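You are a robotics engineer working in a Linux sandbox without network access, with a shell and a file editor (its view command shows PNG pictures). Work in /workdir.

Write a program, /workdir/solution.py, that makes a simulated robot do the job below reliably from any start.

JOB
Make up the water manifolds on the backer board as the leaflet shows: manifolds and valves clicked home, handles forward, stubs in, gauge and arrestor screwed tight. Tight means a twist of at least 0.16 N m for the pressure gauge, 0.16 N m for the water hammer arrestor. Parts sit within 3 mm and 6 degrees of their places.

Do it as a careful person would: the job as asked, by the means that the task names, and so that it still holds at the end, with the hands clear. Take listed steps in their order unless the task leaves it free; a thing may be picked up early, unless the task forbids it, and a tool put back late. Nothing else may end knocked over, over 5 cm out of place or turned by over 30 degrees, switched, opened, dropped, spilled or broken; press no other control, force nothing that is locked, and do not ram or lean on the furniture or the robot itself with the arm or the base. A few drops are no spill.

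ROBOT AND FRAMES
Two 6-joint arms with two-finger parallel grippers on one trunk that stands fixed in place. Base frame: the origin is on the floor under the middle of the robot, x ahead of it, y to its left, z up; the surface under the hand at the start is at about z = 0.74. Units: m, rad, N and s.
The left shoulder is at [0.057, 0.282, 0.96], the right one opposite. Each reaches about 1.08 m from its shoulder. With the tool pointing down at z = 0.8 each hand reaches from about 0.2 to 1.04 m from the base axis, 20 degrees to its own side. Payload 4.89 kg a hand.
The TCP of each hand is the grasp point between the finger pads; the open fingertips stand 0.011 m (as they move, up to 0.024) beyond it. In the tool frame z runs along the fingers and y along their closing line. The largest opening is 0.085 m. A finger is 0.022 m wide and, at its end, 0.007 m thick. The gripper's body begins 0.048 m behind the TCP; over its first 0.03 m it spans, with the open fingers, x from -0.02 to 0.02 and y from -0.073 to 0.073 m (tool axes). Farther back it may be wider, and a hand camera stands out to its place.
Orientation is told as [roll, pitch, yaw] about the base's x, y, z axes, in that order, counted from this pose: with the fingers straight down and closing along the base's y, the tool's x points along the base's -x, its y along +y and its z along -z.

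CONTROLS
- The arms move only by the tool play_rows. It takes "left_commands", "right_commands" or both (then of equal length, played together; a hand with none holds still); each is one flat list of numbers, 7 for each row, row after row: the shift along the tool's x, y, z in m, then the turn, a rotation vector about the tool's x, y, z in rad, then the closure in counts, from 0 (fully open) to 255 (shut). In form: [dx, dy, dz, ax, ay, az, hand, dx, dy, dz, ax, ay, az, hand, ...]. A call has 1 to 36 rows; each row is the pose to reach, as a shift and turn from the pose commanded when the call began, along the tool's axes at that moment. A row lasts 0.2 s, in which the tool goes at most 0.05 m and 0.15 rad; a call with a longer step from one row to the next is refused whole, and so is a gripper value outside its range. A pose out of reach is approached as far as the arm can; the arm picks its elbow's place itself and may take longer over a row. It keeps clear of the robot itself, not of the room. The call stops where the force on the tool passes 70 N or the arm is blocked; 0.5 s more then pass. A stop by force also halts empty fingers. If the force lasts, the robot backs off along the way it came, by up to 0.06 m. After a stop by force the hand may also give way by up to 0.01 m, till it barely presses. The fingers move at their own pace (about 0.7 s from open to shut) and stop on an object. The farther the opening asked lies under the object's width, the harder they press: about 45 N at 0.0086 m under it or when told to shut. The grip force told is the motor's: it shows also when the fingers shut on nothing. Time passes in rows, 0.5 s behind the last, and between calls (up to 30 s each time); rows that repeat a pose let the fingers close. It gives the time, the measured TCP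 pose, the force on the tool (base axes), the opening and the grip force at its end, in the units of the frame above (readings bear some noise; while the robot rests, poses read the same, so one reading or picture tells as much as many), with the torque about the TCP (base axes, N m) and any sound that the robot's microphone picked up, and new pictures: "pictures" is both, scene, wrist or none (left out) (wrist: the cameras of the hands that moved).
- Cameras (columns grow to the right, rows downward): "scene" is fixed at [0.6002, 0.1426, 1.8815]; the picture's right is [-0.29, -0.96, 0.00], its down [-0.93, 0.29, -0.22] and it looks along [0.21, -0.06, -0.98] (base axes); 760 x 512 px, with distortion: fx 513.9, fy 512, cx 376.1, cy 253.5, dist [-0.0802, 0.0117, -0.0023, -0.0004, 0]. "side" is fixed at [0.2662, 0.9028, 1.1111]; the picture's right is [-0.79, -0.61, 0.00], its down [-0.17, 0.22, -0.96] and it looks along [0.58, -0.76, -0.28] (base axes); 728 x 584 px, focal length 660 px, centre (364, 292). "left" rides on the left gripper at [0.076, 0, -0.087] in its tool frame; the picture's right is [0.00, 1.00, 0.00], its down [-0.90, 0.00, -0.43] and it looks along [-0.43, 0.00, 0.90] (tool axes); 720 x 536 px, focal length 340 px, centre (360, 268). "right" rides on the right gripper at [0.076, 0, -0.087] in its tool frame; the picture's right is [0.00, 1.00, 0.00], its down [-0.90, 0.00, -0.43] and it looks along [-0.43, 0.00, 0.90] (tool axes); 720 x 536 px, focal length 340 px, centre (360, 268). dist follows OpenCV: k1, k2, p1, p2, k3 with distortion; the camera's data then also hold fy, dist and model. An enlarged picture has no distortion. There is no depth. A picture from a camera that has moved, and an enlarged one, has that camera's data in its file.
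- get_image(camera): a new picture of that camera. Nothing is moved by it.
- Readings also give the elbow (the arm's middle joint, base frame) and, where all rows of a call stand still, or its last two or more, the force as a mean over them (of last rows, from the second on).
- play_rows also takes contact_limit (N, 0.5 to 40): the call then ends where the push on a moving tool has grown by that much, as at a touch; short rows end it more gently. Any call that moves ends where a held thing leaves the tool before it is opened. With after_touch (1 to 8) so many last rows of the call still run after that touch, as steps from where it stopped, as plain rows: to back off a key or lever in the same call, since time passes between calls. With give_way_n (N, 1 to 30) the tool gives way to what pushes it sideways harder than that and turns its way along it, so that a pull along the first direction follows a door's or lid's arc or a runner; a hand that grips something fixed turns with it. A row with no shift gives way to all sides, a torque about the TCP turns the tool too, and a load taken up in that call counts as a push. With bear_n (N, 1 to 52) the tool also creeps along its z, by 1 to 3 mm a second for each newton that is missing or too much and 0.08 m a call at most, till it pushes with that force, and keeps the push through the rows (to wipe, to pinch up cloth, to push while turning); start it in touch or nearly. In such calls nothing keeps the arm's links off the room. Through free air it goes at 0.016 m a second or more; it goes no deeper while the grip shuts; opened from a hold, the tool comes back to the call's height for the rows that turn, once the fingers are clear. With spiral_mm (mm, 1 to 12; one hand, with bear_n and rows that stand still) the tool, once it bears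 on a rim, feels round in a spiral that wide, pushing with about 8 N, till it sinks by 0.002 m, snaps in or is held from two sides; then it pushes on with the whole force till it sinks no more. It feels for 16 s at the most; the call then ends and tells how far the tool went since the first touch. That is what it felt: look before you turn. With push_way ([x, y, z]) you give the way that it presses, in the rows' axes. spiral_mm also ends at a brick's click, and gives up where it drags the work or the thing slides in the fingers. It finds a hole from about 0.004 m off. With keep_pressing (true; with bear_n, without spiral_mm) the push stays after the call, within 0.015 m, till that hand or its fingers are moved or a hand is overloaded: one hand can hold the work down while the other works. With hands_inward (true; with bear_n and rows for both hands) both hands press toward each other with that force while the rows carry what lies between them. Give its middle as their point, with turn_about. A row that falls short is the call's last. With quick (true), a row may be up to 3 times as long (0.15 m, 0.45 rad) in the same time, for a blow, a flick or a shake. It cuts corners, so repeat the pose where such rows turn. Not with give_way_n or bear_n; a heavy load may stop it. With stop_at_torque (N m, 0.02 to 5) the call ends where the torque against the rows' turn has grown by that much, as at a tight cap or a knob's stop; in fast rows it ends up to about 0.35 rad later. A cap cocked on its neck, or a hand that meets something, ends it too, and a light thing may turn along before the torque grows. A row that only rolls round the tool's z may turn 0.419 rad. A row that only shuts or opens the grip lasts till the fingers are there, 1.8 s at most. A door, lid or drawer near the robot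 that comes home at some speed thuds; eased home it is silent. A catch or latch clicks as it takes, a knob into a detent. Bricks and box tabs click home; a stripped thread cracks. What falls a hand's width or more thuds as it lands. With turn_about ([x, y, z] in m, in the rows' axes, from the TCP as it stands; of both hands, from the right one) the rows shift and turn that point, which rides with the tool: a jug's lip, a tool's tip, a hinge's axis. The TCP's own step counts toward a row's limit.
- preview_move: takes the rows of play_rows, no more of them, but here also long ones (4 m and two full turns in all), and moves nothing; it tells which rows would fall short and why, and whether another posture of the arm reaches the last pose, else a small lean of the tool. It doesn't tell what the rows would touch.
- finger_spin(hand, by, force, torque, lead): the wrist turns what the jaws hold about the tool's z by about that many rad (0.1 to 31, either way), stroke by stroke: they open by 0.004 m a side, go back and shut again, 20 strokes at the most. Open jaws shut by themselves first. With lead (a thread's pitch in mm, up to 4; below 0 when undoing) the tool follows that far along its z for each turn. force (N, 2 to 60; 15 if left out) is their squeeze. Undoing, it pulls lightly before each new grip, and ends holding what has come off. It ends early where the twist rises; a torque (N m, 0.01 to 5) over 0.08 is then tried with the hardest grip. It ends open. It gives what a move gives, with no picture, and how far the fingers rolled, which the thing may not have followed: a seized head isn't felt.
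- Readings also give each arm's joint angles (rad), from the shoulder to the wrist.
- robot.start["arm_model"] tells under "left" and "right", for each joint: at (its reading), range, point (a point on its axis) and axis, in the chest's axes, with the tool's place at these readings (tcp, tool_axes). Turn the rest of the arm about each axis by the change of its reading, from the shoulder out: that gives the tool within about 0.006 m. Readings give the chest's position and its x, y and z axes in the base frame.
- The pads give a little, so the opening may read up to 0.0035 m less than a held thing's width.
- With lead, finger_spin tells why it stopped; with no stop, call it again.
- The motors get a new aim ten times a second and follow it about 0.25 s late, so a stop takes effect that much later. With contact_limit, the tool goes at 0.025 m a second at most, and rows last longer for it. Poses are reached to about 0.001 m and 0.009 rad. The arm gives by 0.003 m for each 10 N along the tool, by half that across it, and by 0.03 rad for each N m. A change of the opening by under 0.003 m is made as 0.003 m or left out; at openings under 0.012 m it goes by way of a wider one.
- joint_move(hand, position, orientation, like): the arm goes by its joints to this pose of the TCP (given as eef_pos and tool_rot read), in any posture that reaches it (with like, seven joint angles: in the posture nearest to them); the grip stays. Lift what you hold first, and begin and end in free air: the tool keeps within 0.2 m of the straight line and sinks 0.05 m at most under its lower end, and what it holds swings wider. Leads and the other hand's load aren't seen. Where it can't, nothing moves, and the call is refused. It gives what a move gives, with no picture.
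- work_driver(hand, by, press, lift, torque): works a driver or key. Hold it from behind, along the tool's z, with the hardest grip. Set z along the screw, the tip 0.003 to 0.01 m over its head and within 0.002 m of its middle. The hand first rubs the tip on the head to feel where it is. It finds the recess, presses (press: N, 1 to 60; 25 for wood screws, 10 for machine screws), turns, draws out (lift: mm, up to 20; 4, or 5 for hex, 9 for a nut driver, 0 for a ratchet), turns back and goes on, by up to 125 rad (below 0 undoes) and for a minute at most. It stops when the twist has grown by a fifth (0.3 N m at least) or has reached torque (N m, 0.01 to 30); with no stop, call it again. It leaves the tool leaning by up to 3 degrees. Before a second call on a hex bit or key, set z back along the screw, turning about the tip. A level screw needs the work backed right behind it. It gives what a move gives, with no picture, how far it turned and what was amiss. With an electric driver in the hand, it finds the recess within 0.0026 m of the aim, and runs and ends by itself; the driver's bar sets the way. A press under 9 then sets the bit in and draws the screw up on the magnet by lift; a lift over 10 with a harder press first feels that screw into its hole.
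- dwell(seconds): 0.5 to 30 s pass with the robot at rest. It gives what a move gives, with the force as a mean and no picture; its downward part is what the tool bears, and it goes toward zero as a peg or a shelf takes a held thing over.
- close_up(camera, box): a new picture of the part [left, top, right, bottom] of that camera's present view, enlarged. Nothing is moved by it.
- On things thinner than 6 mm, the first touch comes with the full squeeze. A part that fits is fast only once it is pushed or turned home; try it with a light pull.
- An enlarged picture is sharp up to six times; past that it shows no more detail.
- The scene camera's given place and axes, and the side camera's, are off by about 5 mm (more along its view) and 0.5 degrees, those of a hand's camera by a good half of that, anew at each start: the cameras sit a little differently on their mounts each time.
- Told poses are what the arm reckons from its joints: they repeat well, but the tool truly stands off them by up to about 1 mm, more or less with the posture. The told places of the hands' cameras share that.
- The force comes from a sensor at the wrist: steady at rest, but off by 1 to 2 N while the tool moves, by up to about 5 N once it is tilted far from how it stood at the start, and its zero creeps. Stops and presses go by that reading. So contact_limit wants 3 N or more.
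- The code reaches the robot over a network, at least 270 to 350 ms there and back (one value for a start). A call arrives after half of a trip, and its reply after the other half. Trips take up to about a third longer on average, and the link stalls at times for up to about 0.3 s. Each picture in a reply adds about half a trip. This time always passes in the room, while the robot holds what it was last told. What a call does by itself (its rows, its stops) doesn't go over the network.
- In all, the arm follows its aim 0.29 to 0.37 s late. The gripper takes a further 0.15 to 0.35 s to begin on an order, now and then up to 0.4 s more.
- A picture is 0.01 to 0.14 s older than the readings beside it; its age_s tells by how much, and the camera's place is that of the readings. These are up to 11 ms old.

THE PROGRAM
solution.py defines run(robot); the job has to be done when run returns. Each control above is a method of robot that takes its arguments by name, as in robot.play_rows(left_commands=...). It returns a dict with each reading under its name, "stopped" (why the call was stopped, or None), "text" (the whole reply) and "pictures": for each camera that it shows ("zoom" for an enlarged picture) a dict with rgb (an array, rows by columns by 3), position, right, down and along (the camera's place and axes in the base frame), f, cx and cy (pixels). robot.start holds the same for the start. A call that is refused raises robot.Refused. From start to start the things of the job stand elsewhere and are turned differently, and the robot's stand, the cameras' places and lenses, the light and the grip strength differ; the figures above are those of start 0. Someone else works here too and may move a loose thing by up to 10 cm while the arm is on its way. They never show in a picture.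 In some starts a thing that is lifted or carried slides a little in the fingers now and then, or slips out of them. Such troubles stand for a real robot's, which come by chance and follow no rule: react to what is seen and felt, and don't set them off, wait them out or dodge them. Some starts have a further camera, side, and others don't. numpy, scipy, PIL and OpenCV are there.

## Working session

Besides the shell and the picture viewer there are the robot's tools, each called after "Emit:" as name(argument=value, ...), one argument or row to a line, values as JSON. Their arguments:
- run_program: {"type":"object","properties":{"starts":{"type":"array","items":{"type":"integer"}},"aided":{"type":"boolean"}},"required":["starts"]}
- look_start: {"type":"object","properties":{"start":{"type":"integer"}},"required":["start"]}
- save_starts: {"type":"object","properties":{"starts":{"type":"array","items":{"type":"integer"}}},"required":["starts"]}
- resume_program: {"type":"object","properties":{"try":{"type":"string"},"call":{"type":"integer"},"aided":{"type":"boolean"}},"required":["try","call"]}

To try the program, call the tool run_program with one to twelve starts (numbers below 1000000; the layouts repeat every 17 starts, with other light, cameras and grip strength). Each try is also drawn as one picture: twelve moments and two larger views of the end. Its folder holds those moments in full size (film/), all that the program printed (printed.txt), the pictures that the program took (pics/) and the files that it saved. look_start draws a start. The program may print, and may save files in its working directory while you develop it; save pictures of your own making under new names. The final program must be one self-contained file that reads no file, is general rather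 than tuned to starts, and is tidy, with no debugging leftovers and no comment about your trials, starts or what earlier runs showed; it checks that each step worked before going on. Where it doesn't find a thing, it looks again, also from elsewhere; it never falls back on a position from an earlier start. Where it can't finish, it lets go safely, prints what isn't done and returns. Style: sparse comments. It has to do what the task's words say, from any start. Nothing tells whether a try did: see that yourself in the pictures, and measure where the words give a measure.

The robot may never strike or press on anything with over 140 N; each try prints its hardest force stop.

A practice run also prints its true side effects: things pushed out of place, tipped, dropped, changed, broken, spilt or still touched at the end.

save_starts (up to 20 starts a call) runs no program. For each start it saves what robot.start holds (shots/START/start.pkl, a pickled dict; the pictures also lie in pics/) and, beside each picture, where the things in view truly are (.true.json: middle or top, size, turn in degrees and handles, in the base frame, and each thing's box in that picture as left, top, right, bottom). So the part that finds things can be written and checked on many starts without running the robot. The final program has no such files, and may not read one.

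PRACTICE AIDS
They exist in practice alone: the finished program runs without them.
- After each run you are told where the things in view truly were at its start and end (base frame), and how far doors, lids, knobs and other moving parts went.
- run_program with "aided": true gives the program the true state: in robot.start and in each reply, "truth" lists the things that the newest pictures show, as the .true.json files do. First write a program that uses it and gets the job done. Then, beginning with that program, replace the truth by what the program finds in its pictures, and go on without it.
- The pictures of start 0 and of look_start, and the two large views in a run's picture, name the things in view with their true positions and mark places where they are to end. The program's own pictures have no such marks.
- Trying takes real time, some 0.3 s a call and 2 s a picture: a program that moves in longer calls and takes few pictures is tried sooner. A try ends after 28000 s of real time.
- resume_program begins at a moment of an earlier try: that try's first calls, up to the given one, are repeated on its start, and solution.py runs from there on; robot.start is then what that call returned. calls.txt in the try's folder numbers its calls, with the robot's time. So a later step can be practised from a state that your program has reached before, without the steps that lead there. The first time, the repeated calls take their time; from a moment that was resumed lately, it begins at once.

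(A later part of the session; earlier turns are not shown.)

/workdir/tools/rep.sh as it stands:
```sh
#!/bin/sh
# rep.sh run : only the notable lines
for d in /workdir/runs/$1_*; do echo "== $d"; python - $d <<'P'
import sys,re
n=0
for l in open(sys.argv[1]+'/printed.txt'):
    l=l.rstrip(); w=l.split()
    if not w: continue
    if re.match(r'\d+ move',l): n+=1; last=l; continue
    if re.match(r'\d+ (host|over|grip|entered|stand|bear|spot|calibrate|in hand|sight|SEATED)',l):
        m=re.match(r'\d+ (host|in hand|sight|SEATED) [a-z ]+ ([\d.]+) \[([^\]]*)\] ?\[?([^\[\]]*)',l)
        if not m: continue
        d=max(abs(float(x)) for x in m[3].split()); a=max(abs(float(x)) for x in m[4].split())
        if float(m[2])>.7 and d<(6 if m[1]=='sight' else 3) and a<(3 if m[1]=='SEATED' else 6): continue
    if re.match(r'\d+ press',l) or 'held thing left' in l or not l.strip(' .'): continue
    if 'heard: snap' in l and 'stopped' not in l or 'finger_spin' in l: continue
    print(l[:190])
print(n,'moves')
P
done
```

Emit:
run_program(
  starts=[69,71,72,73,74,75,76,77],
)

```text
start 69: the program ran to its end; ended at 1608 s after 636 calls; force stops 0; side effects: none; picture: runs/027_start69/film.png
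truly, at the start (base frame, m): backer board middle [0.73, 0.052, 0.76], turned -84.0 degrees; pipe stub middle [0.615, -0.225, 0.797], turned 171.0 degrees; pipe stub middle [0.661, -0.287, 0.797], turned 171.0 degrees; pipe stub middle [0.599, -0.334, 0.797], turned 171.0 degrees; pipe stub middle [0.669, -0.233, 0.797], turned 171.0 degrees; pipe stub middle [0.607, -0.279, 0.797], turned 171.0 degrees; pipe stub middle [0.652, -0.342, 0.797], turned 171.0 degrees; cold manifold middle [0.936, 0.047, 0.768], turned -83.0 degrees; cold shutoff valve middle [0.704, 0.329, 0.755], turned 117.0 degrees; cold shutoff valve middle [0.573, 0.324, 0.755], turned -168.0 degrees; cold shutoff valve middle [0.895, 0.282, 0.755], turned -158.0 degrees; cold shutoff valve middle [0.889, 0.553, 0.755], turned -124.0 degrees; pressure gauge middle [1.005, 0.391, 0.761], turned 37.0 degrees; hot manifold middle [0.92, -0.281, 0.753], turned 48.0 degrees; hot shutoff valve middle [0.819, 0.384, 0.755], turned -129.0 degrees; hot shutoff valve middle [0.809, 0.458, 0.755], turned -93.0 degrees
truly, at the end (base frame, m): backer board middle [0.73, 0.054, 0.76], turned -84.0 degrees; pipe stub middle [0.769, 0.174, 0.889], turned -155.0 degrees; pipe stub middle [0.785, 0.009, 0.889], turned -161.0 degrees; pipe stub middle [0.779, 0.064, 0.889], turned -171.0 degrees; pipe stub middle [0.774, 0.119, 0.889], turned -164.0 degrees; pipe stub middle [0.674, 0.109, 0.889], turned -161.0 degrees; pipe stub middle [0.669, 0.164, 0.889], turned -146.0 degrees; cold manifold middle [0.779, 0.07, 0.794], turned -84.0 degrees; cold shutoff valve middle [0.767, 0.118, 0.833], turned -84.0 degrees; cold shutoff valve middle [0.761, 0.173, 0.833], turned -84.0 degrees; cold shutoff valve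 middle [0.772, 0.064, 0.833], turned -84.0 degrees; cold shutoff valve middle [0.777, 0.009, 0.833], turned -84.0 degrees; pressure gauge middle [0.792, -0.065, 0.822], turned -18.0 degrees; hot manifold middle [0.674, 0.115, 0.794], turned -84.0 degrees; hot shutoff valve middle [0.662, 0.163, 0.833], turned -85.0 degrees; hot shutoff valve middle [0.667, 0.109, 0.833], turned -84.0 degrees
595 SEATED cold stub 0.9963 [ 0.52 -1.65 -1.4 ] [-0.49 -1.1   0.  ] [166]
1597 SEATED cold stub 0.9961 [ 1.42 -1.7  -1.49] [-0.51 -1.13  0.  ] [167]
1601 SEATED hot stub 0.9947 [ 0.43 -0.76 -0.59] [-0.64 -1.45  0.  ] [168]
1603 SEATED hot stub 1 [ 0.41 -1.19 -0.39] [-0.67 -1.24 -0.  ] [169]
Done.
                                                                                                                                                                                                                                                                                                                                                                                                                                                                                                                                                                                                                                                                                                                                                                                                                                                                                                                                                                                                                                                                                                                                                                                                                                                                                                                                                                                                                                                                                                                                                                                                                                                                                                                                                                          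                                                                                                                                                                                                                                                                                                                                                                                                                                                                                                              .

start 71: the program ran to its end; ended at 1732 s after 661 calls; force stops 0; side effects: none; picture: runs/027_start71/film.png
truly, at the start (base frame, m): backer board middle [0.762, -0.016, 0.76], turned -94.0 degrees; pipe stub middle [0.818, -0.295, 0.797], turned -173.0 degrees; pipe stub middle [0.878, -0.344, 0.797], turned -173.0 degrees; pipe stub middle [0.83, -0.404, 0.797], turned -173.0 degrees; pipe stub middle [0.871, -0.289, 0.797], turned -173.0 degrees; pipe stub middle [0.824, -0.35, 0.797], turned -173.0 degrees; pipe stub middle [0.884, -0.398, 0.797], turned -173.0 degrees; cold manifold middle [0.954, -0.035, 0.768], turned -74.0 degrees; cold shutoff valve middle [0.646, 0.417, 0.755], turned -151.0 degrees; cold shutoff valve middle [0.78, 0.282, 0.755], turned -61.0 degrees; cold shutoff valve middle [0.62, 0.305, 0.755], turned -63.0 degrees; cold shutoff valve middle [0.915, 0.34, 0.755], turned 138.0 degrees; pressure gauge middle [0.754, 0.389, 0.761], turned -91.0 degrees; hot manifold middle [1.001, -0.382, 0.753], turned 69.0 degrees; hot shutoff valve middle [0.815, 0.502, 0.755], turned 158.0 degrees; hot shutoff valve middle [0.938, 0.21, 0.755], turned -27.0 degrees
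truly, at the end (base frame, m): backer board middle [0.763, -0.016, 0.76], turned -94.0 degrees; pipe stub middle [0.821, 0.095, 0.889], turned -143.0 degrees; pipe stub middle [0.813, -0.015, 0.889], turned -142.0 degrees; pipe stub middle [0.817, 0.04, 0.889], turned -139.0 degrees; pipe stub middle [0.809, -0.07, 0.889], turned -164.0 degrees; pipe stub middle [0.722, 0.103, 0.889], turned -152.0 degrees; pipe stub middle [0.717, 0.048, 0.889], turned -141.0 degrees; cold manifold middle [0.813, -0.009, 0.794], turned -94.0 degrees; cold shutoff valve middle [0.806, -0.014, 0.833], turned -95.0 degrees; cold shutoff valve middle [0.814, 0.096, 0.833], turned -94.0 degrees; cold shutoff valve middle [0.81, 0.041, 0.833], turned -94.0 degrees; cold shutoff valve middle [0.801, -0.069, 0.833], turned -94.0 degrees; pressure gauge middle [0.803, -0.144, 0.822], turned -117.0 degrees; hot manifold middle [0.718, 0.054, 0.794], turned -94.0 degrees; hot shutoff valve middle [0.714, 0.103, 0.833], turned -94.0 degrees; hot shutoff valve middle [0.71, 0.048, 0.833], turned -95.0 degrees
EATED cold stub 0.9936 [ 0.13  0.42 -0.87] [ 0.45 -0.64  0.  ] [169]
1716 SEATED cold stub 0.9977 [ 1.1   0.18 -0.95] [ 0.48 -0.82 -0.  ] [170]
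1725 SEATED hot stub 0.9676 [ 0.68  1.04 -0.28] [ 0.02 -0.68  0.  ] [171]
1728 SEATED hot stub 0.9839 [ 0.55  0.65 -0.2 ] [-0.14 -0.47 -0.  ] [172]
Done.
                                                                                                                                                                                                                                                                                                                                                                                                                                                                                                                                                                                                                                                                                                                                                                                                                                                                                                                                                                                                                                                                                                                                                                                                                                                                                                                                                                                                                                                                                                                                                                                                                                                                                                                                                                                                                                                                                                                                                                                                                                                                                                                                                                                                                                                                                        .

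start 72: the program ran to its end; ended at 1659 s after 658 calls; force stops 0; side effects: none; picture: runs/027_start72/film.png
truly, at the start (base frame, m): backer board middle [0.745, -0.05, 0.76], turned -90.0 degrees; pipe stub middle [0.654, -0.334, 0.797], turned 172.0 degrees; pipe stub middle [0.7, -0.396, 0.797], turned 172.0 degrees; pipe stub middle [0.639, -0.443, 0.797], turned 172.0 degrees; pipe stub middle [0.708, -0.341, 0.797], turned 172.0 degrees; pipe stub middle [0.647, -0.388, 0.797], turned 172.0 degrees; pipe stub middle [0.692, -0.45, 0.797], turned 172.0 degrees; cold manifold middle [0.914, -0.078, 0.768], turned 97.0 degrees; cold shutoff valve middle [0.979, 0.253, 0.755], turned 177.0 degrees; cold shutoff valve middle [0.602, 0.297, 0.755], turned -58.0 degrees; cold shutoff valve middle [0.708, 0.339, 0.755], turned -63.0 degrees; cold shutoff valve middle [0.757, 0.431, 0.755], turned 135.0 degrees; pressure gauge middle [0.712, 0.186, 0.761], turned -60.0 degrees; hot manifold middle [0.884, -0.357, 0.753], turned 155.0 degrees; hot shutoff valve middle [0.618, 0.204, 0.755], turned 140.0 degrees; hot shutoff valve middle [0.904, 0.149, 0.755], turned 169.0 degrees
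truly, at the end (base frame, m): backer board middle [0.743, -0.05, 0.76], turned -91.0 degrees; pipe stub middle [0.793, -0.1, 0.889], turned -164.0 degrees; pipe stub middle [0.794, 0.01, 0.889], turned -159.0 degrees; pipe stub middle [0.794, 0.064, 0.889], turned -144.0 degrees; pipe stub middle [0.793, -0.046, 0.889], turned -163.0 degrees; pipe stub middle [0.694, 0.011, 0.889], turned -156.0 degrees; pipe stub middle [0.694, 0.066, 0.889], turned -141.0 degrees; cold manifold middle [0.793, -0.04, 0.794], turned -91.0 degrees; cold shutoff valve middle [0.786, -0.101, 0.833], turned -91.0 degrees; cold shutoff valve middle [0.787, 0.064, 0.833], turned -91.0 degrees; cold shutoff valve middle [0.787, 0.009, 0.833], turned -91.0 degrees; cold shutoff valve middle [0.786, -0.046, 0.833], turned -90.0 degrees; pressure gauge middle [0.792, -0.176, 0.822], turned -82.0 degrees; hot manifold middle [0.694, 0.016, 0.794], turned -91.0 degrees; hot shutoff valve middle [0.687, 0.065, 0.833], turned -91.0 degrees; hot shutoff valve middle [0.687, 0.01, 0.833], turned -91.0 degrees
68]
1641 SEATED cold stub 0.9925 [ 0.8   1.57 -1.18] [ 0.5  -0.69 -0.  ] [169]
1644 SEATED cold stub 0.9976 [ 1.17  1.99 -1.43] [ 0.53 -0.67 -0.  ] [170]
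1652 SEATED hot stub 1 [ 0.91 -1.1  -0.45] [-0.37 -0.71 -0.  ] [171]
1654 SEATED hot stub 1 [ 1.31 -1.31 -0.4 ] [-0.51 -0.72 -0.  ] [172]
Done.
                                                                                                                                                                                                                                                                                                                                                                                                                                                                                                                                                                                                                                                                                                                                                                                                                                                                                                                                                                                                                                                                                                                                                                                                                                                                                                                                                                                                                                                                                                                                                                                                                                                                                                                                                                                                                                                                                                                                                                                                                                                                                                                                                                                                                                                                                        .

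start 73: the program ran to its end; ended at 1679 s after 645 calls; force stops 1, the hardest at 70 N; side effects: none; picture: runs/027_start73/film.png
truly, at the start (base frame, m): backer board middle [0.696, 0.043, 0.76], turned -90.0 degrees; pipe stub middle [0.574, -0.227, 0.797], turned 165.0 degrees; pipe stub middle [0.612, -0.294, 0.797], turned 165.0 degrees; pipe stub middle [0.546, -0.333, 0.797], turned 165.0 degrees; pipe stub middle [0.626, -0.241, 0.797], turned 165.0 degrees; pipe stub middle [0.56, -0.28, 0.797], turned 165.0 degrees; pipe stub middle [0.598, -0.347, 0.797], turned 165.0 degrees; cold manifold middle [0.831, 0.079, 0.768], turned 87.0 degrees; cold shutoff valve middle [0.682, 0.487, 0.755], turned -15.0 degrees; cold shutoff valve middle [0.646, 0.365, 0.755], turned 136.0 degrees; cold shutoff valve middle [0.547, 0.134, 0.755], turned 102.0 degrees; cold shutoff valve middle [0.544, 0.265, 0.755], turned 155.0 degrees; pressure gauge middle [0.914, 0.089, 0.761], turned -175.0 degrees; hot manifold middle [0.999, -0.341, 0.753], turned 41.0 degrees; hot shutoff valve middle [0.782, 0.325, 0.755], turned -40.0 degrees; hot shutoff valve middle [0.916, 0.222, 0.755], turned 176.0 degrees
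truly, at the end (base frame, m): backer board middle [0.697, 0.045, 0.76], turned -90.0 degrees; pipe stub middle [0.747, 0.104, 0.889], turned -165.0 degrees; pipe stub middle [0.746, 0.049, 0.889], turned -162.0 degrees; pipe stub middle [0.746, -0.006, 0.889], turned 180.0 degrees; pipe stub middle [0.747, 0.159, 0.889], turned -179.0 degrees; pipe stub middle [0.647, 0.105, 0.889], turned -166.0 degrees; pipe stub middle [0.647, 0.16, 0.889], turned -157.0 degrees; cold manifold middle [0.747, 0.055, 0.794], turned -90.0 degrees; cold shutoff valve middle [0.74, 0.159, 0.833], turned -90.0 degrees; cold shutoff valve middle [0.74, 0.104, 0.833], turned -91.0 degrees; cold shutoff valve middle [0.739, -0.006, 0.833], turned -90.0 degrees; cold shutoff valve middle [0.739, 0.049, 0.833], turned -90.0 degrees; pressure gauge middle [0.746, -0.081, 0.822], turned 170.0 degrees; hot manifold middle [0.647, 0.111, 0.794], turned -90.0 degrees; hot shutoff valve middle [0.64, 0.16, 0.833], turned -90.0 degrees; hot shutoff valve middle [0.64, 0.105, 0.833], turned -90.0 degrees
EATED cold stub 0.9875 [ 2.03 -0.77 -0.84] [-0.28 -0.77  0.  ] [165]
1665 SEATED cold stub 0.9919 [ 2.13  1.38 -1.56] [ 0.55 -0.76 -0.  ] [166]
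1673 SEATED hot stub 0.9947 [ 1.01 -0.86 -0.46] [-0.29 -1.1  -0.  ] [167]
1675 SEATED hot stub 0.9947 [ 1.46 -1.25 -0.56] [-0.32 -0.84  0.  ] [168]
Done.
                                                                                                                                                                                                                                                                                                                                                                                                                                                                                                                                                                                                                                                                                                                                                                                                                                                                                                                                                                                                                                                                                                                                                                                                                                                                                                                                                                                                                                                                                                                                                                                                                                                                                                                                                                                                                                                                                                                                                                                                                                                                                                                                                                                                                                                                                        .

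start 74: the program ran to its end; ended at 1854 s after 724 calls; force stops 1, the hardest at 70 N; side effects: none; picture: runs/027_start74/film.png
truly, at the start (base frame, m): backer board middle [0.725, -0.061, 0.76], turned -87.0 degrees; pipe stub middle [0.652, -0.344, 0.797], turned -156.0 degrees; pipe stub middle [0.723, -0.372, 0.797], turned -156.0 degrees; pipe stub middle [0.696, -0.444, 0.797], turned -156.0 degrees; pipe stub middle [0.701, -0.322, 0.797], turned -156.0 degrees; pipe stub middle [0.674, -0.394, 0.797], turned -156.0 degrees; pipe stub middle [0.746, -0.422, 0.797], turned -156.0 degrees; cold manifold middle [0.896, -0.015, 0.768], turned 77.0 degrees; cold shutoff valve middle [0.526, -0.025, 0.755], turned 169.0 degrees; cold shutoff valve middle [0.553, 0.094, 0.755], turned 80.0 degrees; cold shutoff valve middle [0.855, 0.198, 0.755], turned 68.0 degrees; cold shutoff valve middle [0.683, 0.334, 0.755], turned 24.0 degrees; pressure gauge middle [0.754, 0.194, 0.761], turned -144.0 degrees; hot manifold middle [0.92, -0.386, 0.753], turned 21.0 degrees; hot shutoff valve middle [0.865, 0.427, 0.755], turned -80.0 degrees; hot shutoff valve middle [0.572, 0.293, 0.755], turned 13.0 degrees
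truly, at the end (base frame, m): backer board middle [0.723, -0.059, 0.76], turned -88.0 degrees; pipe stub middle [0.77, 0.003, 0.889], turned -137.0 degrees; pipe stub middle [0.775, -0.107, 0.889], turned -129.0 degrees; pipe stub middle [0.768, 0.058, 0.889], turned -105.0 degrees; pipe stub middle [0.773, -0.052, 0.889], turned -136.0 degrees; pipe stub middle [0.671, -0.001, 0.889], turned -132.0 degrees; pipe stub middle [0.669, 0.053, 0.889], turned -105.0 degrees; cold manifold middle [0.773, -0.046, 0.794], turned -88.0 degrees; cold shutoff valve middle [0.768, -0.107, 0.833], turned -87.0 degrees; cold shutoff valve middle [0.766, -0.052, 0.833], turned -87.0 degrees; cold shutoff valve middle [0.763, 0.003, 0.833], turned -87.0 degrees; cold shutoff valve middle [0.761, 0.057, 0.833], turned -88.0 degrees; pressure gauge middle [0.779, -0.182, 0.822], turned 84.0 degrees; hot manifold middle [0.67, 0.005, 0.794], turned -88.0 degrees; hot shutoff valve middle [0.664, -0.002, 0.833], turned -88.0 degrees; hot shutoff valve middle [0.661, 0.053, 0.833], turned -88.0 degrees
79]
1831 SEATED cold stub 0.9865 [ 0.71  1.09 -1.55] [ 0.65 -0.94  0.  ] [180]
1833 SEATED cold stub 0.9914 [ 1.01  0.55 -1.16] [ 0.59 -0.86  0.  ] [181]
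1842 SEATED hot stub 1 [ 1.   -1.91 -0.23] [-0.49 -0.71  0.  ] [182]
1850 SEATED hot stub 1 [-0.1   0.37 -0.58] [ 0.55 -0.56  0.  ] [183]
Done.
                                                                                                                                                                                                                                                                                                                                                                                                                                                                                                                                                                                                                                                                                                                                                                                                                                                                                                                                                                                                                                                                                                                                                                                                                                                                                                                                                                                                                                                                                                                                                                                                                                                                                                                                                                                                                                                                                                                                                                                                                                                                                                                                                                                                                                                                                        .

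start 75: the program ran to its end; ended at 1666 s after 650 calls; force stops 0; side effects: none; picture: runs/027_start75/film.png
truly, at the start (base frame, m): backer board middle [0.65, -0.053, 0.76], turned -89.0 degrees; pipe stub middle [0.619, -0.356, 0.797], turned 179.0 degrees; pipe stub middle [0.672, -0.412, 0.797], turned 179.0 degrees; pipe stub middle [0.618, -0.466, 0.797], turned 179.0 degrees; pipe stub middle [0.673, -0.357, 0.797], turned 179.0 degrees; pipe stub middle [0.618, -0.411, 0.797], turned 179.0 degrees; pipe stub middle [0.672, -0.467, 0.797], turned 179.0 degrees; cold manifold middle [0.816, 0.011, 0.768], turned 91.0 degrees; cold shutoff valve middle [0.485, 0.029, 0.755], turned -107.0 degrees; cold shutoff valve middle [0.513, 0.332, 0.755], turned 143.0 degrees; cold shutoff valve middle [0.679, 0.223, 0.755], turned 149.0 degrees; cold shutoff valve middle [0.843, 0.372, 0.755], turned -143.0 degrees; pressure gauge middle [0.798, 0.271, 0.761], turned 9.0 degrees; hot manifold middle [0.76, -0.44, 0.753], turned -94.0 degrees; hot shutoff valve middle [0.694, 0.37, 0.755], turned -88.0 degrees; hot shutoff valve middle [0.894, 0.173, 0.755], turned -97.0 degrees
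truly, at the end (base frame, m): backer board middle [0.65, -0.051, 0.76], turned -88.0 degrees; pipe stub middle [0.698, 0.01, 0.889], turned -155.0 degrees; pipe stub middle [0.702, -0.1, 0.889], turned -160.0 degrees; pipe stub middle [0.7, -0.045, 0.889], turned -150.0 degrees; pipe stub middle [0.696, 0.065, 0.889], turned -146.0 degrees; pipe stub middle [0.599, 0.008, 0.889], turned -142.0 degrees; pipe stub middle [0.597, 0.062, 0.889], turned -138.0 degrees; cold manifold middle [0.7, -0.039, 0.794], turned -88.0 degrees; cold shutoff valve middle [0.694, -0.1, 0.833], turned -86.0 degrees; cold shutoff valve middle [0.693, -0.045, 0.833], turned -89.0 degrees; cold shutoff valve middle [0.689, 0.065, 0.833], turned -88.0 degrees; cold shutoff valve middle [0.691, 0.01, 0.833], turned -88.0 degrees; pressure gauge middle [0.704, -0.175, 0.822], turned -17.0 degrees; hot manifold middle [0.598, 0.013, 0.794], turned -88.0 degrees; hot shutoff valve middle [0.589, 0.062, 0.833], turned -89.0 degrees; hot shutoff valve middle [0.591, 0.007, 0.833], turned -88.0 degrees
9 SEATED cold stub 0.9996 [ 1.17  0.09 -0.99] [ 0.48 -0.72  0.  ] [168]
1651 SEATED cold stub 0.9995 [ 1.26  0.18 -1.02] [ 0.6  -0.91 -0.  ] [169]
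1659 SEATED hot stub 0.9893 [0.45 0.38 0.52] [-0.17 -0.54 -0.  ] [170]
1662 SEATED hot stub 0.9785 [ 0.86  0.46 -0.34] [-0.28 -0.39  0.  ] [171]
Done.
                                                                                                                                                                                                                                                                                                                                                                                                                                                                                                                                                                                                                                                                                                                                                                                                                                                                                                                                                                                                                                                                                                                                                                                                                                                                                                                                                                                                                                                                                                                                                                                                                                                                                                                                                                                                                                                                                                                                                                                                                                                                                                                                                                                                                                                                                        .

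start 76: the program ran to its end; ended at 1466 s after 564 calls; force stops 0; side effects: none; picture: runs/027_start76/film.png
truly, at the start (base frame, m): backer board middle [0.622, 0.079, 0.76], turned -92.0 degrees; pipe stub middle [0.572, -0.208, 0.797], turned -159.0 degrees; pipe stub middle [0.642, -0.241, 0.797], turned -159.0 degrees; pipe stub middle [0.611, -0.311, 0.797], turned -159.0 degrees; pipe stub middle [0.623, -0.189, 0.797], turned -159.0 degrees; pipe stub middle [0.591, -0.26, 0.797], turned -159.0 degrees; pipe stub middle [0.661, -0.292, 0.797], turned -159.0 degrees; cold manifold middle [0.817, 0.064, 0.768], turned 74.0 degrees; cold shutoff valve middle [0.566, 0.436, 0.755], turned -95.0 degrees; cold shutoff valve middle [0.564, 0.358, 0.755], turned -160.0 degrees; cold shutoff valve middle [0.786, 0.581, 0.755], turned -27.0 degrees; cold shutoff valve middle [0.647, 0.604, 0.755], turned -97.0 degrees; pressure gauge middle [0.884, 0.347, 0.761], turned -52.0 degrees; hot manifold middle [0.841, -0.31, 0.753], turned -97.0 degrees; hot shutoff valve middle [0.689, 0.331, 0.755], turned 33.0 degrees; hot shutoff valve middle [0.703, 0.431, 0.755], turned -23.0 degrees
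truly, at the end (base frame, m): backer board middle [0.622, 0.081, 0.76], turned -92.0 degrees; pipe stub middle [0.672, 0.084, 0.889], turned -137.0 degrees; pipe stub middle [0.67, 0.029, 0.889], turned -137.0 degrees; pipe stub middle [0.674, 0.139, 0.889], turned -124.0 degrees; pipe stub middle [0.677, 0.193, 0.889], turned -127.0 degrees; pipe stub middle [0.577, 0.197, 0.889], turned -122.0 degrees; pipe stub middle [0.574, 0.143, 0.889], turned -114.0 degrees; cold manifold middle [0.672, 0.09, 0.794], turned -92.0 degrees; cold shutoff valve middle [0.662, 0.029, 0.833], turned -92.0 degrees; cold shutoff valve middle [0.667, 0.139, 0.833], turned -92.0 degrees; cold shutoff valve middle [0.669, 0.194, 0.833], turned -92.0 degrees; cold shutoff valve middle [0.665, 0.084, 0.833], turned -92.0 degrees; pressure gauge middle [0.667, -0.046, 0.822], turned -101.0 degrees; hot manifold middle [0.575, 0.149, 0.794], turned -92.0 degrees; hot shutoff valve middle [0.567, 0.143, 0.833], turned -93.0 degrees; hot shutoff valve middle [0.569, 0.198, 0.833], turned -92.0 degrees
EATED cold stub 0.9931 [ 0.69 -0.9  -0.59] [-0.18 -0.77 -0.  ] [154]
1456 SEATED cold stub 0.9927 [ 1.4  -0.9  -0.78] [-0.22 -0.83  0.  ] [155]
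1460 SEATED hot stub 0.9947 [ 0.91 -0.91 -0.17] [ 0.04 -0.72  0.  ] [156]
1462 SEATED hot stub 0.9947 [ 0.68 -0.7  -0.03] [ 0.01 -0.56  0.  ] [157]
Done.
                                                                                                                                                                                                                                                                                                                                                                                                                                                                                                                                                                                                                                                                                                                                                                                                                                                                                                                                                                                                                                                                                                                                                                                                                                                                                                                                                                                                                                                                                                                                                                                                                                                                                                                                                                                                                                                                                                                                                                                                                                                                                                                                                                                                                                                                                        .

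start 77: the program ran to its end; ended at 1594 s after 622 calls; force stops 0; side effects: none; picture: runs/027_start77/film.png
truly, at the start (base frame, m): backer board middle [0.637, 0.049, 0.76], turned 90.0 degrees; pipe stub middle [0.639, -0.196, 0.797], turned 168.0 degrees; pipe stub middle [0.68, -0.261, 0.797], turned 168.0 degrees; pipe stub middle [0.616, -0.304, 0.797], turned 168.0 degrees; pipe stub middle [0.692, -0.207, 0.797], turned 168.0 degrees; pipe stub middle [0.628, -0.25, 0.797], turned 168.0 degrees; pipe stub middle [0.669, -0.314, 0.797], turned 168.0 degrees; cold manifold middle [0.826, -0.008, 0.768], turned -96.0 degrees; cold shutoff valve middle [0.758, 0.403, 0.755], turned -171.0 degrees; cold shutoff valve middle [0.784, 0.31, 0.755], turned 49.0 degrees; cold shutoff valve middle [0.553, 0.393, 0.755], turned 176.0 degrees; cold shutoff valve middle [0.472, 0.242, 0.755], turned 99.0 degrees; pressure gauge middle [0.689, 0.332, 0.761], turned 12.0 degrees; hot manifold middle [0.822, -0.305, 0.753], turned -65.0 degrees; hot shutoff valve middle [0.607, 0.302, 0.755], turned 29.0 degrees; hot shutoff valve middle [0.659, 0.435, 0.755], turned -141.0 degrees
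truly, at the end (base frame, m): backer board middle [0.637, 0.048, 0.76], turned 90.0 degrees; pipe stub middle [0.587, -0.066, 0.889], turned 168.0 degrees; pipe stub middle [0.588, 0.043, 0.889], turned -158.0 degrees; pipe stub middle [0.587, 0.098, 0.889], turned -153.0 degrees; pipe stub middle [0.587, -0.012, 0.889], turned -168.0 degrees; pipe stub middle [0.687, -0.012, 0.889], turned -164.0 degrees; pipe stub middle [0.687, -0.067, 0.889], turned -178.0 degrees; cold manifold middle [0.587, 0.037, 0.794], turned 90.0 degrees; cold shutoff valve middle [0.595, -0.012, 0.833], turned 89.0 degrees; cold shutoff valve middle [0.594, -0.067, 0.833], turned 89.0 degrees; cold shutoff valve middle [0.595, 0.043, 0.833], turned 90.0 degrees; cold shutoff valve middle [0.595, 0.098, 0.833], turned 90.0 degrees; pressure gauge middle [0.588, 0.173, 0.822], turned 7.0 degrees; hot manifold middle [0.687, -0.018, 0.794], turned 90.0 degrees; hot shutoff valve middle [0.695, -0.012, 0.833], turned 90.0 degrees; hot shutoff valve middle [0.694, -0.067, 0.833], turned 90.0 degrees
EATED cold stub 0.9784 [ 1.92 -0.59 -0.18] [-0.44 -1.1  -0.  ] [159]
1580 SEATED cold stub 0.9838 [ 2.71 -1.52 -0.95] [-1.05 -1.58 -0.  ] [160]
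1587 SEATED hot stub 0.9947 [ 1.44  0.91 -1.7 ] [ 0.56 -0.59 -0.  ] [161]
1590 SEATED hot stub 0.9947 [ 1.35  0.75 -1.75] [ 0.62 -0.75  0.  ] [162]
Done.
                                                                                                                                                                                                                                                                                                                                                                                                                                                                                                                                                                                                                                                                                                                                                                                                                                                                                                                                                                                                                                                                                                                                                                                                                                                                                                                                                                                                                                                                                                                                                                                                                                                                                                                                                                                                                                                                                                                                                                                                                                                                                                                                                                                                                                                                                        .
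```

```bash
cd /workdir; sh tools/rep.sh 027 | grep -v "^6 \|^[0-9] spot" | cut -c1-175
```

```text
== /workdir/runs/027_start69
502 screwed 13.45 18.66 the twist at the wrist rose to the torque asked for
513 sight pressure gauge 0.9754 [-1.92 -6.65  0.23] 0.5984 [36]
676 screwed 18.96 18.47 the twist at the wrist rose to the torque asked for
893 SETBACK the cold valve slipped out
897 survey ['cold valve'] ['cold valve'] [67]
916 sweep [0.74 0.4 ] [] [68]
926 sight cold valve 0.8787 [-5.43 -5.65  0.55] 53.94 [69]
980 sight cold valve 0.9087 [ 0.87 -8.21 -0.88] 2.162 [77]
1007 sight cold valve 0.8661 [ 0.99 -3.81 -0.42] 13.91 [79]
1181 sight hot valve 0.9395 [ 1.53 -5.51 -0.73] 7.969 [100]
1256 REVIEW
1561 REVIEW
Done.
29 moves
== /workdir/runs/027_start71
7 survey [] ['cold stub', 'hot stub'] [1]
90 sweep [ 0.81 -0.39] [] [2]
499 screwed 15.35 18.59 the twist at the wrist rose to the torque asked for
689 screwed 18.39 18.66 the twist at the wrist rose to the torque asked for
1058 SEATED cold valve 0.8426 [ 0.32 -0.31  4.89] [-0.25  0.17 -0.  ] [83]
1063 SEATED cold valve 0.8638 [-0.91  0.67  5.24] [-0.16 -0.17 -0.  ] [85]
1161 in hand hot valve 0.8919 [-0.86 -0.1   5.51] [ 0.1  -4.19  0.26] [92]
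1209 in hand hot valve 0.9396 [-0.38  0.03  1.19] [ 6.19 -0.    0.31] [98]
1304 SEATED hot valve 0.8836 [ 0.02 -0.3   4.  ] [-0.2  -0.03 -0.32] [109]
1309 SEATED hot valve 0.9216 [-0.59  0.72  4.67] [-0.08 -0.55 -0.31] [111]
1338 REVIEW
1664 REVIEW
Done.
27 moves
== /workdir/runs/027_start72
7 survey [] [] [1]
468 screwed 14.78 18.64 the twist at the wrist rose to the torque asked for
611 screwed 19.41 18.81 the twist at the wrist rose to the torque asked for
707 SEATED cold valve 0.7813 [-0.02  0.12  4.55] [-0.14  0.42 -0.03] [49]
712 SEATED cold valve 0.908 [-0.38  0.82  5.13] [-0.11  0.18 -0.26] [51]
828 SEATED cold valve 0.8066 [ 0.21 -0.26  4.64] [-0.04  0.33 -0.01] [62]
834 SEATED cold valve 0.8921 [-0.27  0.19  4.99] [ 0.01  0.05 -0.19] [64]
1161 sight hot valve 0.9611 [-0.34  0.08  0.47] 13.71 [99]
1280 REVIEW
1593 REVIEW
Done.
28 moves
== /workdir/runs/027_start73
7 survey [] ['cold stub', 'hot stub', 'hot stub'] [1]
85 sweep [ 0.64 -0.35] [] [2]
523 screwed 14.87 18.54 the twist at the wrist rose to the torque asked for
663 screwed 19.73 18.74 the twist at the wrist rose to the torque asked for
854 SEATED cold valve 0.8254 [-0.14 -0.    4.7 ] [-0.15 -0.18 -0.4 ] [61]
859 SEATED cold valve 0.9089 [-0.6   0.19  4.96] [-0.06 -0.49 -0.59] [63]
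   > play_rows ['heard: snap', 'stopped in row 3 (left hand): the force on the tool passed its limit at 70 N (the readings are from after the stop); the commanded pose is now 
976 SEATED cold valve 0.8806 [ 0.07 -0.37  4.67] [0.02 0.16 0.13] [74]
980 SEATED cold valve 0.8906 [-0.33 -0.05  4.85] [0.02 0.18 0.16] [76]
1205 sight hot valve 0.928 [0.5  2.48 0.5 ] 13.55 [98]
1290 REVIEW
1614 REVIEW
Done.
26 moves
== /workdir/runs/027_start74
115 in hand cold manifold 0.8095 [ 2.89  0.26 17.43] [-0.46 -0.44  0.39] [4]
455 screwed 13.56 18.88 the twist at the wrist rose to the torque asked for
637 screwed 18.05 18.68 the twist at the wrist rose to the torque asked for
672 SETBACK the cold valve slipped out
678 survey ['cold valve'] [] [43]
937 SETBACK the cold valve slipped out
942 survey ['cold valve'] [] [68]
983 in hand cold valve 0.6893 [ 0.78  0.28 -0.38] [ 1.19  0.36 -0.09] [70]
1132 in hand cold valve 0.8043 [-0.54  0.86  3.34] [-0.05 -3.22  0.32] [87]
1132 SETBACK the cold valve sits badly in the hand
1155 survey [] [] [90]
1220 sight hot valve 0.9604 [-0.86 -0.96 -2.76] 7.25 [98]
1268 SEATED hot valve 0.9479 [-0.4  -0.01  5.06] [ 0.23 -0.41 -0.13] [104]
1275 SEATED hot valve 0.9349 [-1.23  0.91  5.21] [ 0.21 -0.73 -0.59] [106]
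1336 sight hot valve 0.9434 [ 0.54 -3.24  1.29] 14.59 [110]
1419 SEATED hot valve 0.8636 [-0.08 -0.28  5.09] [ 0.39  0.27 -0.23] [120]
1424 SEATED hot valve 0.9157 [-0.41  0.57  5.04] [ 0.41  0.17 -0.28] [122]
   > play_rows ['heard: snap', 'stopped in row 4 (left hand): the force on the tool passed its limit at 70 N (the readings are from after the stop); the commanded pose is now 
1451 REVIEW
1772 REVIEW
Done.
31 moves
== /workdir/runs/027_start75
8 survey [] [] [1]
317 SETBACK the hot manifold does not sit right
321 survey [] [] [23]
579 screwed 14.49 18.47 the twist at the wrist rose to the torque asked for
723 screwed 20.11 18.69 the twist at the wrist rose to the torque asked for
1033 sight cold valve 0.8997 [-0.23 -3.03  1.23] 14.64 [81]
1189 in hand hot valve 0.9383 [-0.49  0.59  1.06] [ 6.32 -0.    0.06] [100]
1280 REVIEW
1601 REVIEW
Done.
27 moves
== /workdir/runs/027_start76
7 survey [] [] [1]
158 sight hot manifold 0.8633 [-2.5  -9.48  1.31] 1.5 [9]
172 in hand hot manifold 0.8516 [-4.82  0.35  4.73] [-0.51  1.76 -0.15] [10]
481 screwed 13.96 18.8 the twist at the wrist rose to the torque asked for
622 screwed 19.03 18.73 the twist at the wrist rose to the torque asked for
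741 in hand cold valve 0.8765 [-0.6  -0.03 -0.57] [-7.57  0.48 -3.63] [51]
995 sight hot valve 0.972 [ 1.06  1.33 -2.62] 10.35 [80]
1119 REVIEW
1424 REVIEW
Done.
25 moves
== /workdir/runs/027_start77
184 SETBACK the hot manifold slipped out
192 survey ['hot manifold'] [] [11]
282 SETBACK the water hammer arrestor slipped out
287 survey ['water hammer arrestor'] [] [20]
465 screwed 15.13 18.55 the twist at the wrist rose to the torque asked for
604 screwed 20.37 18.64 the twist at the wrist rose to the torque asked for
635 in hand cold valve 0.6659 [0.89 0.57 0.26] [ 1.59  0.02 -1.85] [39]
767 host cold manifold 0.6214 [ 0.05 -0.14 -0.01] [ 0.   -0.    0.05] [54]
   > play_rows ['the left tool went since the first touch: [0.0031, -0.003, -0.011]', 'stopped in row 3 (left hand): it sank and bears again, or is held from two sides; the co
791 spiral [ 2.25 -3.5  10.34] [-0.96  0.59  6.94]
836 in hand cold valve 0.8571 [ 0.26 -0.14 -1.14] [-6.25 -1.95 -3.39] [59]
930 sight cold valve 0.9205 [-0.39  3.78  0.82] 15.13 [70]
951 SETBACK the cold valve slipped out
956 survey ['cold valve'] [] [72]
1104 SEATED hot valve 0.9487 [-0.18 -0.02  4.63] [-0.53 -0.07  0.41] [89]
1107 SEATED hot valve 0.9498 [-0.4   0.83  4.69] [-0.43 -0.11  0.21] [91]
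1221 REVIEW
1538 REVIEW
Done.
26 moves
```

```bash
cd /workdir && awk '$1>=840 && $1<=900 || /^   >/' runs/027_start73/printed.txt | grep -B12 -A8 "70 N" | cut -c1-400; echo; grep -B14 -A6 "70 N" runs/027_start74/printed.txt | cut -c1-200; echo; grep -B22 -A12 "hot manifold does not" runs/027_start75/printed.txt | cut -c1-200; echo; grep -B8 -A12 "791 spiral" runs/027_start77/printed.txt | cut -c1-200; cat src/d_arm.py
```

```text
   > play_rows ['heard: snap']
841 bear 24 [-0.23  0.51  5.37] [-4.07  1.56 22.14] 
844 bear 31 [0.07 0.31 4.47] [-5.74  2.23 29.95] 
854 SEATED cold valve 0.8254 [-0.14 -0.    4.7 ] [-0.15 -0.18 -0.4 ] [61]
859 host assembly 0.8874 [ 0.65 -0.37 -0.07] [ 0.04 -0.18  0.21] [62]
859 SEATED cold valve 0.9089 [-0.6   0.19  4.96] [-0.06 -0.49 -0.59] [63]
873 press [ 0.12  0.3  -5.98] [-0.9   0.23  6.26] 
875 press [ 0.12  0.5  -5.98] [-0.1  -1.47  9.56] 
877 press [ 0.42  0.5  -6.08] [-0.9  -0.87 15.56] 
879 press [ 0.72  0.4  -6.08] [-2.1  -0.67 21.06] 
880 press [ 0.72  0.6  -6.08] [-3.   -0.27 24.86] 
882 press [ 0.82  0.4  -6.18] [-2.7   0.83 30.66] 
   > play_rows ['heard: snap', 'stopped in row 3 (left hand): the force on the tool passed its limit at 70 N (the readings are from after the stop); the commanded pose is now the mea']
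884 press [  0.72   0.8  -10.28] [-0.4  -0.77  1.66] 
886 SEATED cold valve 0.8657 [-0.34  0.28  0.52] [ 0.06  0.24 -0.65] [64]
886 move cold valve left 5.969 30.64 [544.38 265.97 754.53] [643.25 348.5  772.05] 
894 sight cold valve 0.8302 [ 0.04 -0.6   0.36] 0.6739 [65]
   > play_rows ['heard: snap']
   > play_rows ['heard: snap']
   > play_rows ['heard: snap']
   > play_rows ['heard: snap']

1395 host hot manifold 0.8488 [-0.21 -0.14 -0.01] [ 0.01 -0.   -0.4 ] [119]
1397 over [-0.14  0.35 27.78] 
1404 entered [ 0.36 -0.45  8.28] [-0.38  0.09  8.93] 
1407 bear 24 [ 0.16 -0.45  5.48] [-1.64  0.75 19.95] 
1410 bear 31 [ 0.26 -0.35  4.28] [-3.08  1.51 28.66] 
1419 SEATED hot valve 0.8636 [-0.08 -0.28  5.09] [ 0.39  0.27 -0.23] [120]
1424 host assembly 0.885 [ 0.37 -0.79  0.19] [ 0.04 -0.23  0.08] [121]
1424 SEATED hot valve 0.9157 [-0.41  0.57  5.04] [ 0.41  0.17 -0.28] [122]
1438 press [ 0.71  0.57 -5.98] [-0.38  1.16  6.32] 
1440 press [ 0.71  0.67 -5.98] [-1.08  1.56 10.22] 
1442 press [ 0.91  0.67 -5.98] [-2.38  2.36 16.22] 
1444 press [ 1.21  0.27 -5.98] [-1.88  3.76 21.82] 
1445 press [ 1.21  0.27 -6.08] [-1.18  3.06 25.52] 
1447 press [ 1.71  0.37 -6.18] [-2.08  3.46 31.22] 
   > play_rows ['heard: snap', 'stopped in row 4 (left hand): the force on the tool passed its limit at 70 N (the readings are from after the stop); the commanded pose is now the mea']
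1449 press [  1.71   0.17 -10.18] [-1.18  0.96  2.22] 
1451 SEATED hot valve 0.9018 [-0.09  0.34  0.61] [ 0.48  0.71 -0.49] [123]
1451 REVIEW 
1454 SEATED cold valve 0.8831 [0.36 0.94 0.39] [ 0.01 -0.36 -0.35] [124]
1457 SEATED cold valve 0.8505 [0.03 0.62 0.21] [-0.   -0.4  -0.21] [125]
1466 SEATED cold valve 0.8467 [-0.73  1.04 -0.06] [ 0.24 -0.26  0.07] [126]

230 sight hot manifold 0.8204 [-2.06 -0.35 -0.41] 0.274 [15]
238 grip 26 [-0.42  0.28  0.24] 
253 host assembly 0.8469 [-0.13  1.11 -0.19] [ 0.01 -0.04  0.27] [16]
253 in hand hot manifold 0.8105 [-1.18 -0.12  1.18] [-0.94 -1.87  0.11] [17]
253 host backer board 0.7476 [-0.1  -0.19 -0.1 ] [-0.   -0.   -0.06] [18]
257 in hand hot manifold 0.7818 [-0.04  0.04  0.22] [-0.11  0.02 -0.03] [19]
257 host backer board 0.8246 [ 0.04 -0.29 -0.11] [-0.   -0.   -0.02] [20]
259 over [ 0.25  0.2  20.8 ] 
267 entered [0.25 0.7  0.7 ] [-3.29  1.   12.68] 
270 bear 24 [0.35 0.6  0.7 ] [-5.47  0.19 22.54] 
273 bear 31 [0.45 0.6  0.6 ] [-6.89 -0.54 30.18] 
283 SEATED hot manifold 0.8424 [-0.57 -0.95  0.81] [-0.28 -0.05  0.16] [21]
295 press [ 0.2   0.57 -7.73] [-1.35 -0.21  6.45] 
297 press [ 0.2   0.57 -7.83] [-2.35 -0.71 11.05] 
299 press [ 0.3   0.67 -7.83] [-3.55 -1.61 17.55] 
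301 press [ 0.3   0.67 -7.93] [-5.05 -2.41 24.05] 
303 press [ 0.4   0.67 -7.93] [-5.85 -2.91 28.25] 
305 press [ 0.4   0.77 -7.93] [-7.15 -3.81 34.65] 
306 press [ 0.5   0.77 -7.93] [-8.65 -2.31 40.95] 
308 press [ 0.6   0.77 -8.03] [-9.75 -2.61 45.15] 
310 press [ 0.9   0.67 -8.03] [-11.05  -3.81  51.65] 
317 SEATED hot manifold 0.909 [ 0.44 -2.71  2.14] [-1.55 -0.18 -0.04] [22]
317 SETBACK the hot manifold does not sit right 
321 survey [] [] [23]
321 move hot manifold left 0.137 1.559 [598.88   9.32 796.14] final 
332 sight hot manifold 0.8735 [-0.56  0.67  0.33] 0.3909 [24]
341 grip 26 [-1.54  0.72  1.28] 
346 host assembly 0.8516 [0.16 1.24 0.24] [ 0.04 -0.01  0.01] [25]
346 in hand hot manifold 0.9149 [-0.63  0.09  0.36] [ 0.03 -0.15 -0.01] [26]
346 host backer board 0.9452 [-0.18  0.02  0.  ] [ 0.    0.   -0.04] [27]
349 in hand hot manifold 0.8948 [-0.04 -0.05 -0.3 ] [-0.12 -0.25  0.06] [28]
349 host backer board 0.8492 [-0.02 -0.3   0.02] [-0.    0.   -0.02] [29]
351 over [-0.28  0.11 21.13] 
359 entered [ 0.22 -0.19  1.03] [-1.82 -0.22 12.02] 
362 bear 24 [ 0.22 -0.59  0.93] [-5.27  1.13 23.04] 

767 host assembly 0.8326 [-0.64 -0.23 -0.25] [ 0.08 -0.03  0.09] [52]
767 in hand cold valve 0.7843 [ 0.24 -0.26 -0.01] [-0.59  0.04  0.18] [53]
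767 host cold manifold 0.6214 [ 0.05 -0.14 -0.01] [ 0.   -0.    0.05] [54]
771 in hand cold valve 0.7922 [ 0.02  0.01 -0.03] [-0.03 -0.02  0.01] [55]
771 host cold manifold 0.7661 [-2.14  2.27  0.03] [-0.    0.02  0.12] [56]
775 over [-0.25 -0.5  28.24] 
780 entered [-0.65 -0.5  21.44] [-2.11  2.   12.14] 
   > play_rows ['the left tool went since the first touch: [0.0031, -0.003, -0.011]', 'stopped in row 3 (left hand): it sank and bears again, or is held from two sides; the commanded pose is now the m
791 spiral [ 2.25 -3.5  10.34] [-0.96  0.59  6.94] 
794 bear 24 [ 2.55 -3.8   5.34] [-3.74  2.76 18.52] 
   > play_rows ['heard: snap']
797 bear 31 [ 2.65 -3.8   0.44] [-5.93  4.58 27.35] 
805 SEATED cold valve 0.7995 [ 0.05 -0.52  0.47] [ 0.57  0.02 -0.43] [57]
805 move cold valve left 6.309 31.08 [553.65 392.26 754.52] [755.06 329.76 772.05] 
818 sight cold valve 0.8948 [ 0.13  0.88 -0.1 ] 0.5819 [58]
826 grip 26.6 [-1.25  0.66  0.89] 
836 in hand cold valve 0.8571 [ 0.26 -0.14 -1.14] [-6.25 -1.95 -3.39] [59]
842 stand 0.02395 
847 sight cold valve 0.8682 [ 0.7  -1.91  0.31] 3.221 [60]
847 move cold valve left 0.193 0.4942 [757.7  335.09 772.36] final 
852 sight cold valve 0.8372 [-1.42  0.6   0.04] 0.503 [61]
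# ---------------------------------------------------------------- one arm

JOINT_LOW = np.array([-1.6, -1.2, 0.2, -0.9, 0.4, -2.88])
JOINT_HIGH = np.array([0.98, 1.8, 2.5, 4.4, np.pi - 0.4, 2.88])
FULL_WIDTH = 0.085
SHUT = 0.0


def paced(path, pace=1.0):
    """Row poses along a fine path, easing in and out."""
    moves = inv(path[:-1]) @ path[1:]
    load = np.maximum(norm(moves[:, :3, 3], axis=1) / 0.046, norm(rotvec(moves), axis=1) / 0.138) / pace
    along = np.r_[0, np.cumsum(load + 1e-9)]
    for count in itertools.count(1):
        k = np.arange(count)
        speed = np.minimum(np.minimum(0.45 * (k + 1), 0.3 * (count - k)), 1)
        if speed.sum() >= along[-1]:
            break
    place = np.interp(np.cumsum(speed) / speed.sum() * along[-1], along, np.arange(len(path)))
    index = np.minimum(place.astype(int), len(path) - 2)
    return [between(path[i], path[i + 1], p - i) for i, p in zip(index, place)]


class Arm:
    def __init__(self, robot, name):
        self.robot, self.name, self.side = robot, name, 1 if name == 'left' else -1
        model = robot.start['arm_model'][name]
        points, axes = np.array(model['point']), np.array(model['axis'])
        self.base = points[0] + np.round(robot.start['chest position'], 3)
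        self.upper, self.fore = (norm(np.cross(points[b] - points[a], axes[1])) for a, b in ((1, 3), (3, 4)))
        self.offset, self.wrist = abs((points[5] - points[0]) @ axes[1]), abs((points[6] - points[5]) @ axes[5])
        self.hand = abs((model['tcp'] - points[5]) @ axes[6])
        self.home = shift([0.33, self.side * 0.3, 1.11]) @ DOWN
        self.heard, self.popped = '', False
        self.note(robot.start)
        self.opening = FULL_WIDTH
        self.picture = robot.start['pictures'][name]
        self.camera_places = [inv(self.tool) @ camera_pose(self.picture)]
        self.mount = np.eye(4)
        self.held, self.in_hand = None, None

    def note(self, reply):
        self.reply = reply
        self.heard += str(reply.get('heard', ''))
        self.popped |= 'pop' in str(reply.get('heard', ''))
        axes = Rotation.from_euler('xyz', reply[self.name + '_tool_rot']).as_matrix()
        self.tool = pose(axes, reply[self.name + '_eef_pos']) @ DOWN
        self.width = reply[self.name + '_width']
        self.force = np.array(reply.get(self.name + '_mean force', reply[self.name + '_wrist_force']))

    @property
    def told_camera(self):
        places = np.array(self.camera_places)
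        return pose(Rotation.from_matrix(places[:, :3, :3]).mean().as_matrix(), places[:, :3, 3].mean(0))

    @property
    def camera(self):
        """The hand camera's place in the tool frame."""
        return self.told_camera @ self.mount

    def joints(self, T):
        """Joint angles for tool poses in the working posture, and whether they are within reach."""
        centre = T[..., :3, 3] - self.hand * T[..., :3, 2] - self.base
        out = np.maximum(np.hypot(centre[..., 0], centre[..., 1]), 2 * self.offset)
        heading = np.arctan2(centre[..., 1], centre[..., 0]) + self.side * np.arcsin(self.offset / out)
        local = turn(EZ, -heading) @ T
        pitch = np.arctan2(-local[..., 0, 2], -local[..., 2, 2])
        roll = np.arcsin(np.clip(local[..., 1, 2], -1, 1))
        r = np.sqrt(out ** 2 - self.offset ** 2) - self.wrist * np.cos(pitch)
        h = centre[..., 2] + self.wrist * np.sin(pitch)
        bend = np.clip((r * r + h * h - self.upper ** 2 - self.fore ** 2) / (2 * self.upper * self.fore), -1, 1)
        elbow = np.arccos(bend)
        lift = np.arctan2(r, h) - np.arctan2(self.fore * np.sin(elbow), self.upper + self.fore * bend)
        rest = turn(EX, -roll) @ turn(EY, -pitch) @ local @ DOWN
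        q = np.stack([-self.side * heading, lift, elbow, lift + elbow - pitch, np.pi / 2 + self.side * roll,
                      self.side * np.arctan2(rest[..., 1, 0], rest[..., 0, 0])], axis=-1)
        return q, ((q > JOINT_LOW) & (q < JOINT_HIGH)).all(-1)

    def links(self, q):
        """The tool's pose and the middles of the elbow and the three wrist joints."""
        q = np.moveaxis(q, -1, 0)
        upper = shift(self.base) @ turn(EZ, -self.side * q[0]) @ turn(EY, q[1])
        elbow = upper @ shift(self.upper * EZ) @ turn(EY, q[2])
        first = elbow @ shift(self.fore * EZ) @ turn(EY, -q[3])
        second = first @ shift(-self.side * self.offset * EY)
        third = second @ shift(self.wrist * EX) @ turn(EX, self.side * (q[4] - np.pi / 2))
        tool = third @ turn(EZ, self.side * q[5]) @ DOWN @ shift(self.hand * EZ)
        return tool, [joint[..., :3, 3] for joint in (elbow, first, second, third)]

    def leaned(self, T, angle):
        """Tool poses leaned about the TCP so that the wrist comes nearer."""
        outward = unit((T[..., :3, 3] - self.base) * [1, 1, 0])
        return pose((spin(np.cross(outward, EZ) * angle) @ T)[..., :3, :3], T[..., :3, 3])

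    def within_reach(self, T):
        poses = self.leaned(T, np.arange(0, 13, 2)[:, None] * DEG)
        return poses[self.joints(poses)[1].argmax()]

    def path(self, start, end, straight):
        """Tool poses from start to end, turning as the joints would."""
        a, b = self.joints(np.array([start, end]))[0]
        count = int(abs(b - a).sum() / 0.03) + 2
        tools = self.links(np.linspace(a, b, count))[0]
        if straight:
            tools[:, :3, 3] = np.linspace(start[:3, 3], end[:3, 3], count)
        tools[0], tools[-1] = start, end
        return tools

    def call(self, control, **arguments):
        """Runs one control; gives the reason for a stop, if any."""
        try:
            self.note(control(**arguments))
        except self.robot.Refused as refusal:
            raise Setback(f'a move was refused: {refusal}')
        return self.reply['stopped']

    def play(self, poses, opening=None, **options):
        if opening is not None:
            self.opening = opening
        closure = int(np.clip(round(255 * (1 - self.opening / FULL_WIDTH)), 0, 255))
        start = self.tool
        for k in range(0, len(poses), 36):
            steps = inv(start) @ np.array(poses[k:k + 36])
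            rows = np.c_[steps[:, :3, 3], rotvec(steps), np.full(len(steps), closure)]
            stopped = self.call(self.robot.play_rows, **{self.name + '_commands': rows.ravel().tolist()}, **options)
            if self.held and 'left the tool' in str(stopped):
                self.call(self.robot.play_rows, **{self.name + '_commands': [0, 0, 0, 0, 0, 0, closure] * 5})
            if self.held and self.width < 5 * MM:
                part, self.held = self.held, None
                part.left_at(self.tool @ self.in_hand)
                raise Lost(part, 'slipped out')
            if stopped:
                return stopped
            start = start @ steps[-1]

    def glide(self, goal, pace=1.0, **options):
        goal = self.within_reach(goal)
        return self.play(paced(between(self.tool, goal, np.linspace(0, 1, 9)), pace) + [goal], **options)

    def creep(self, offset, limit=4):
        """Moves slowly until it touches something."""
        count = int(norm(offset) / (1.3 * MM)) + 1
        return self.play(shift(np.outer(np.arange(1, count + 1) / count, offset)) @ self.tool, contact_limit=limit)

    def bear(self, force, rows=10, **options):
        way = -self.tool[2, :3]
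        self.play([self.tool] * rows, bear_n=force, push_way=way.tolist(), **options)

    def unload(self, idle):
        """Takes back the push that the arm still has on the work."""
        for _ in range(4):
            push, along = self.force - idle, self.tool[:3, 2]
            if norm(push) < 4.5:
                break
            self.play([shift(0.16 * MM * (push + (push @ along) * along)) @ self.tool] * 2)

    def grip(self, opening):
        self.play([self.tool], opening)
        self.play([self.tool])
```

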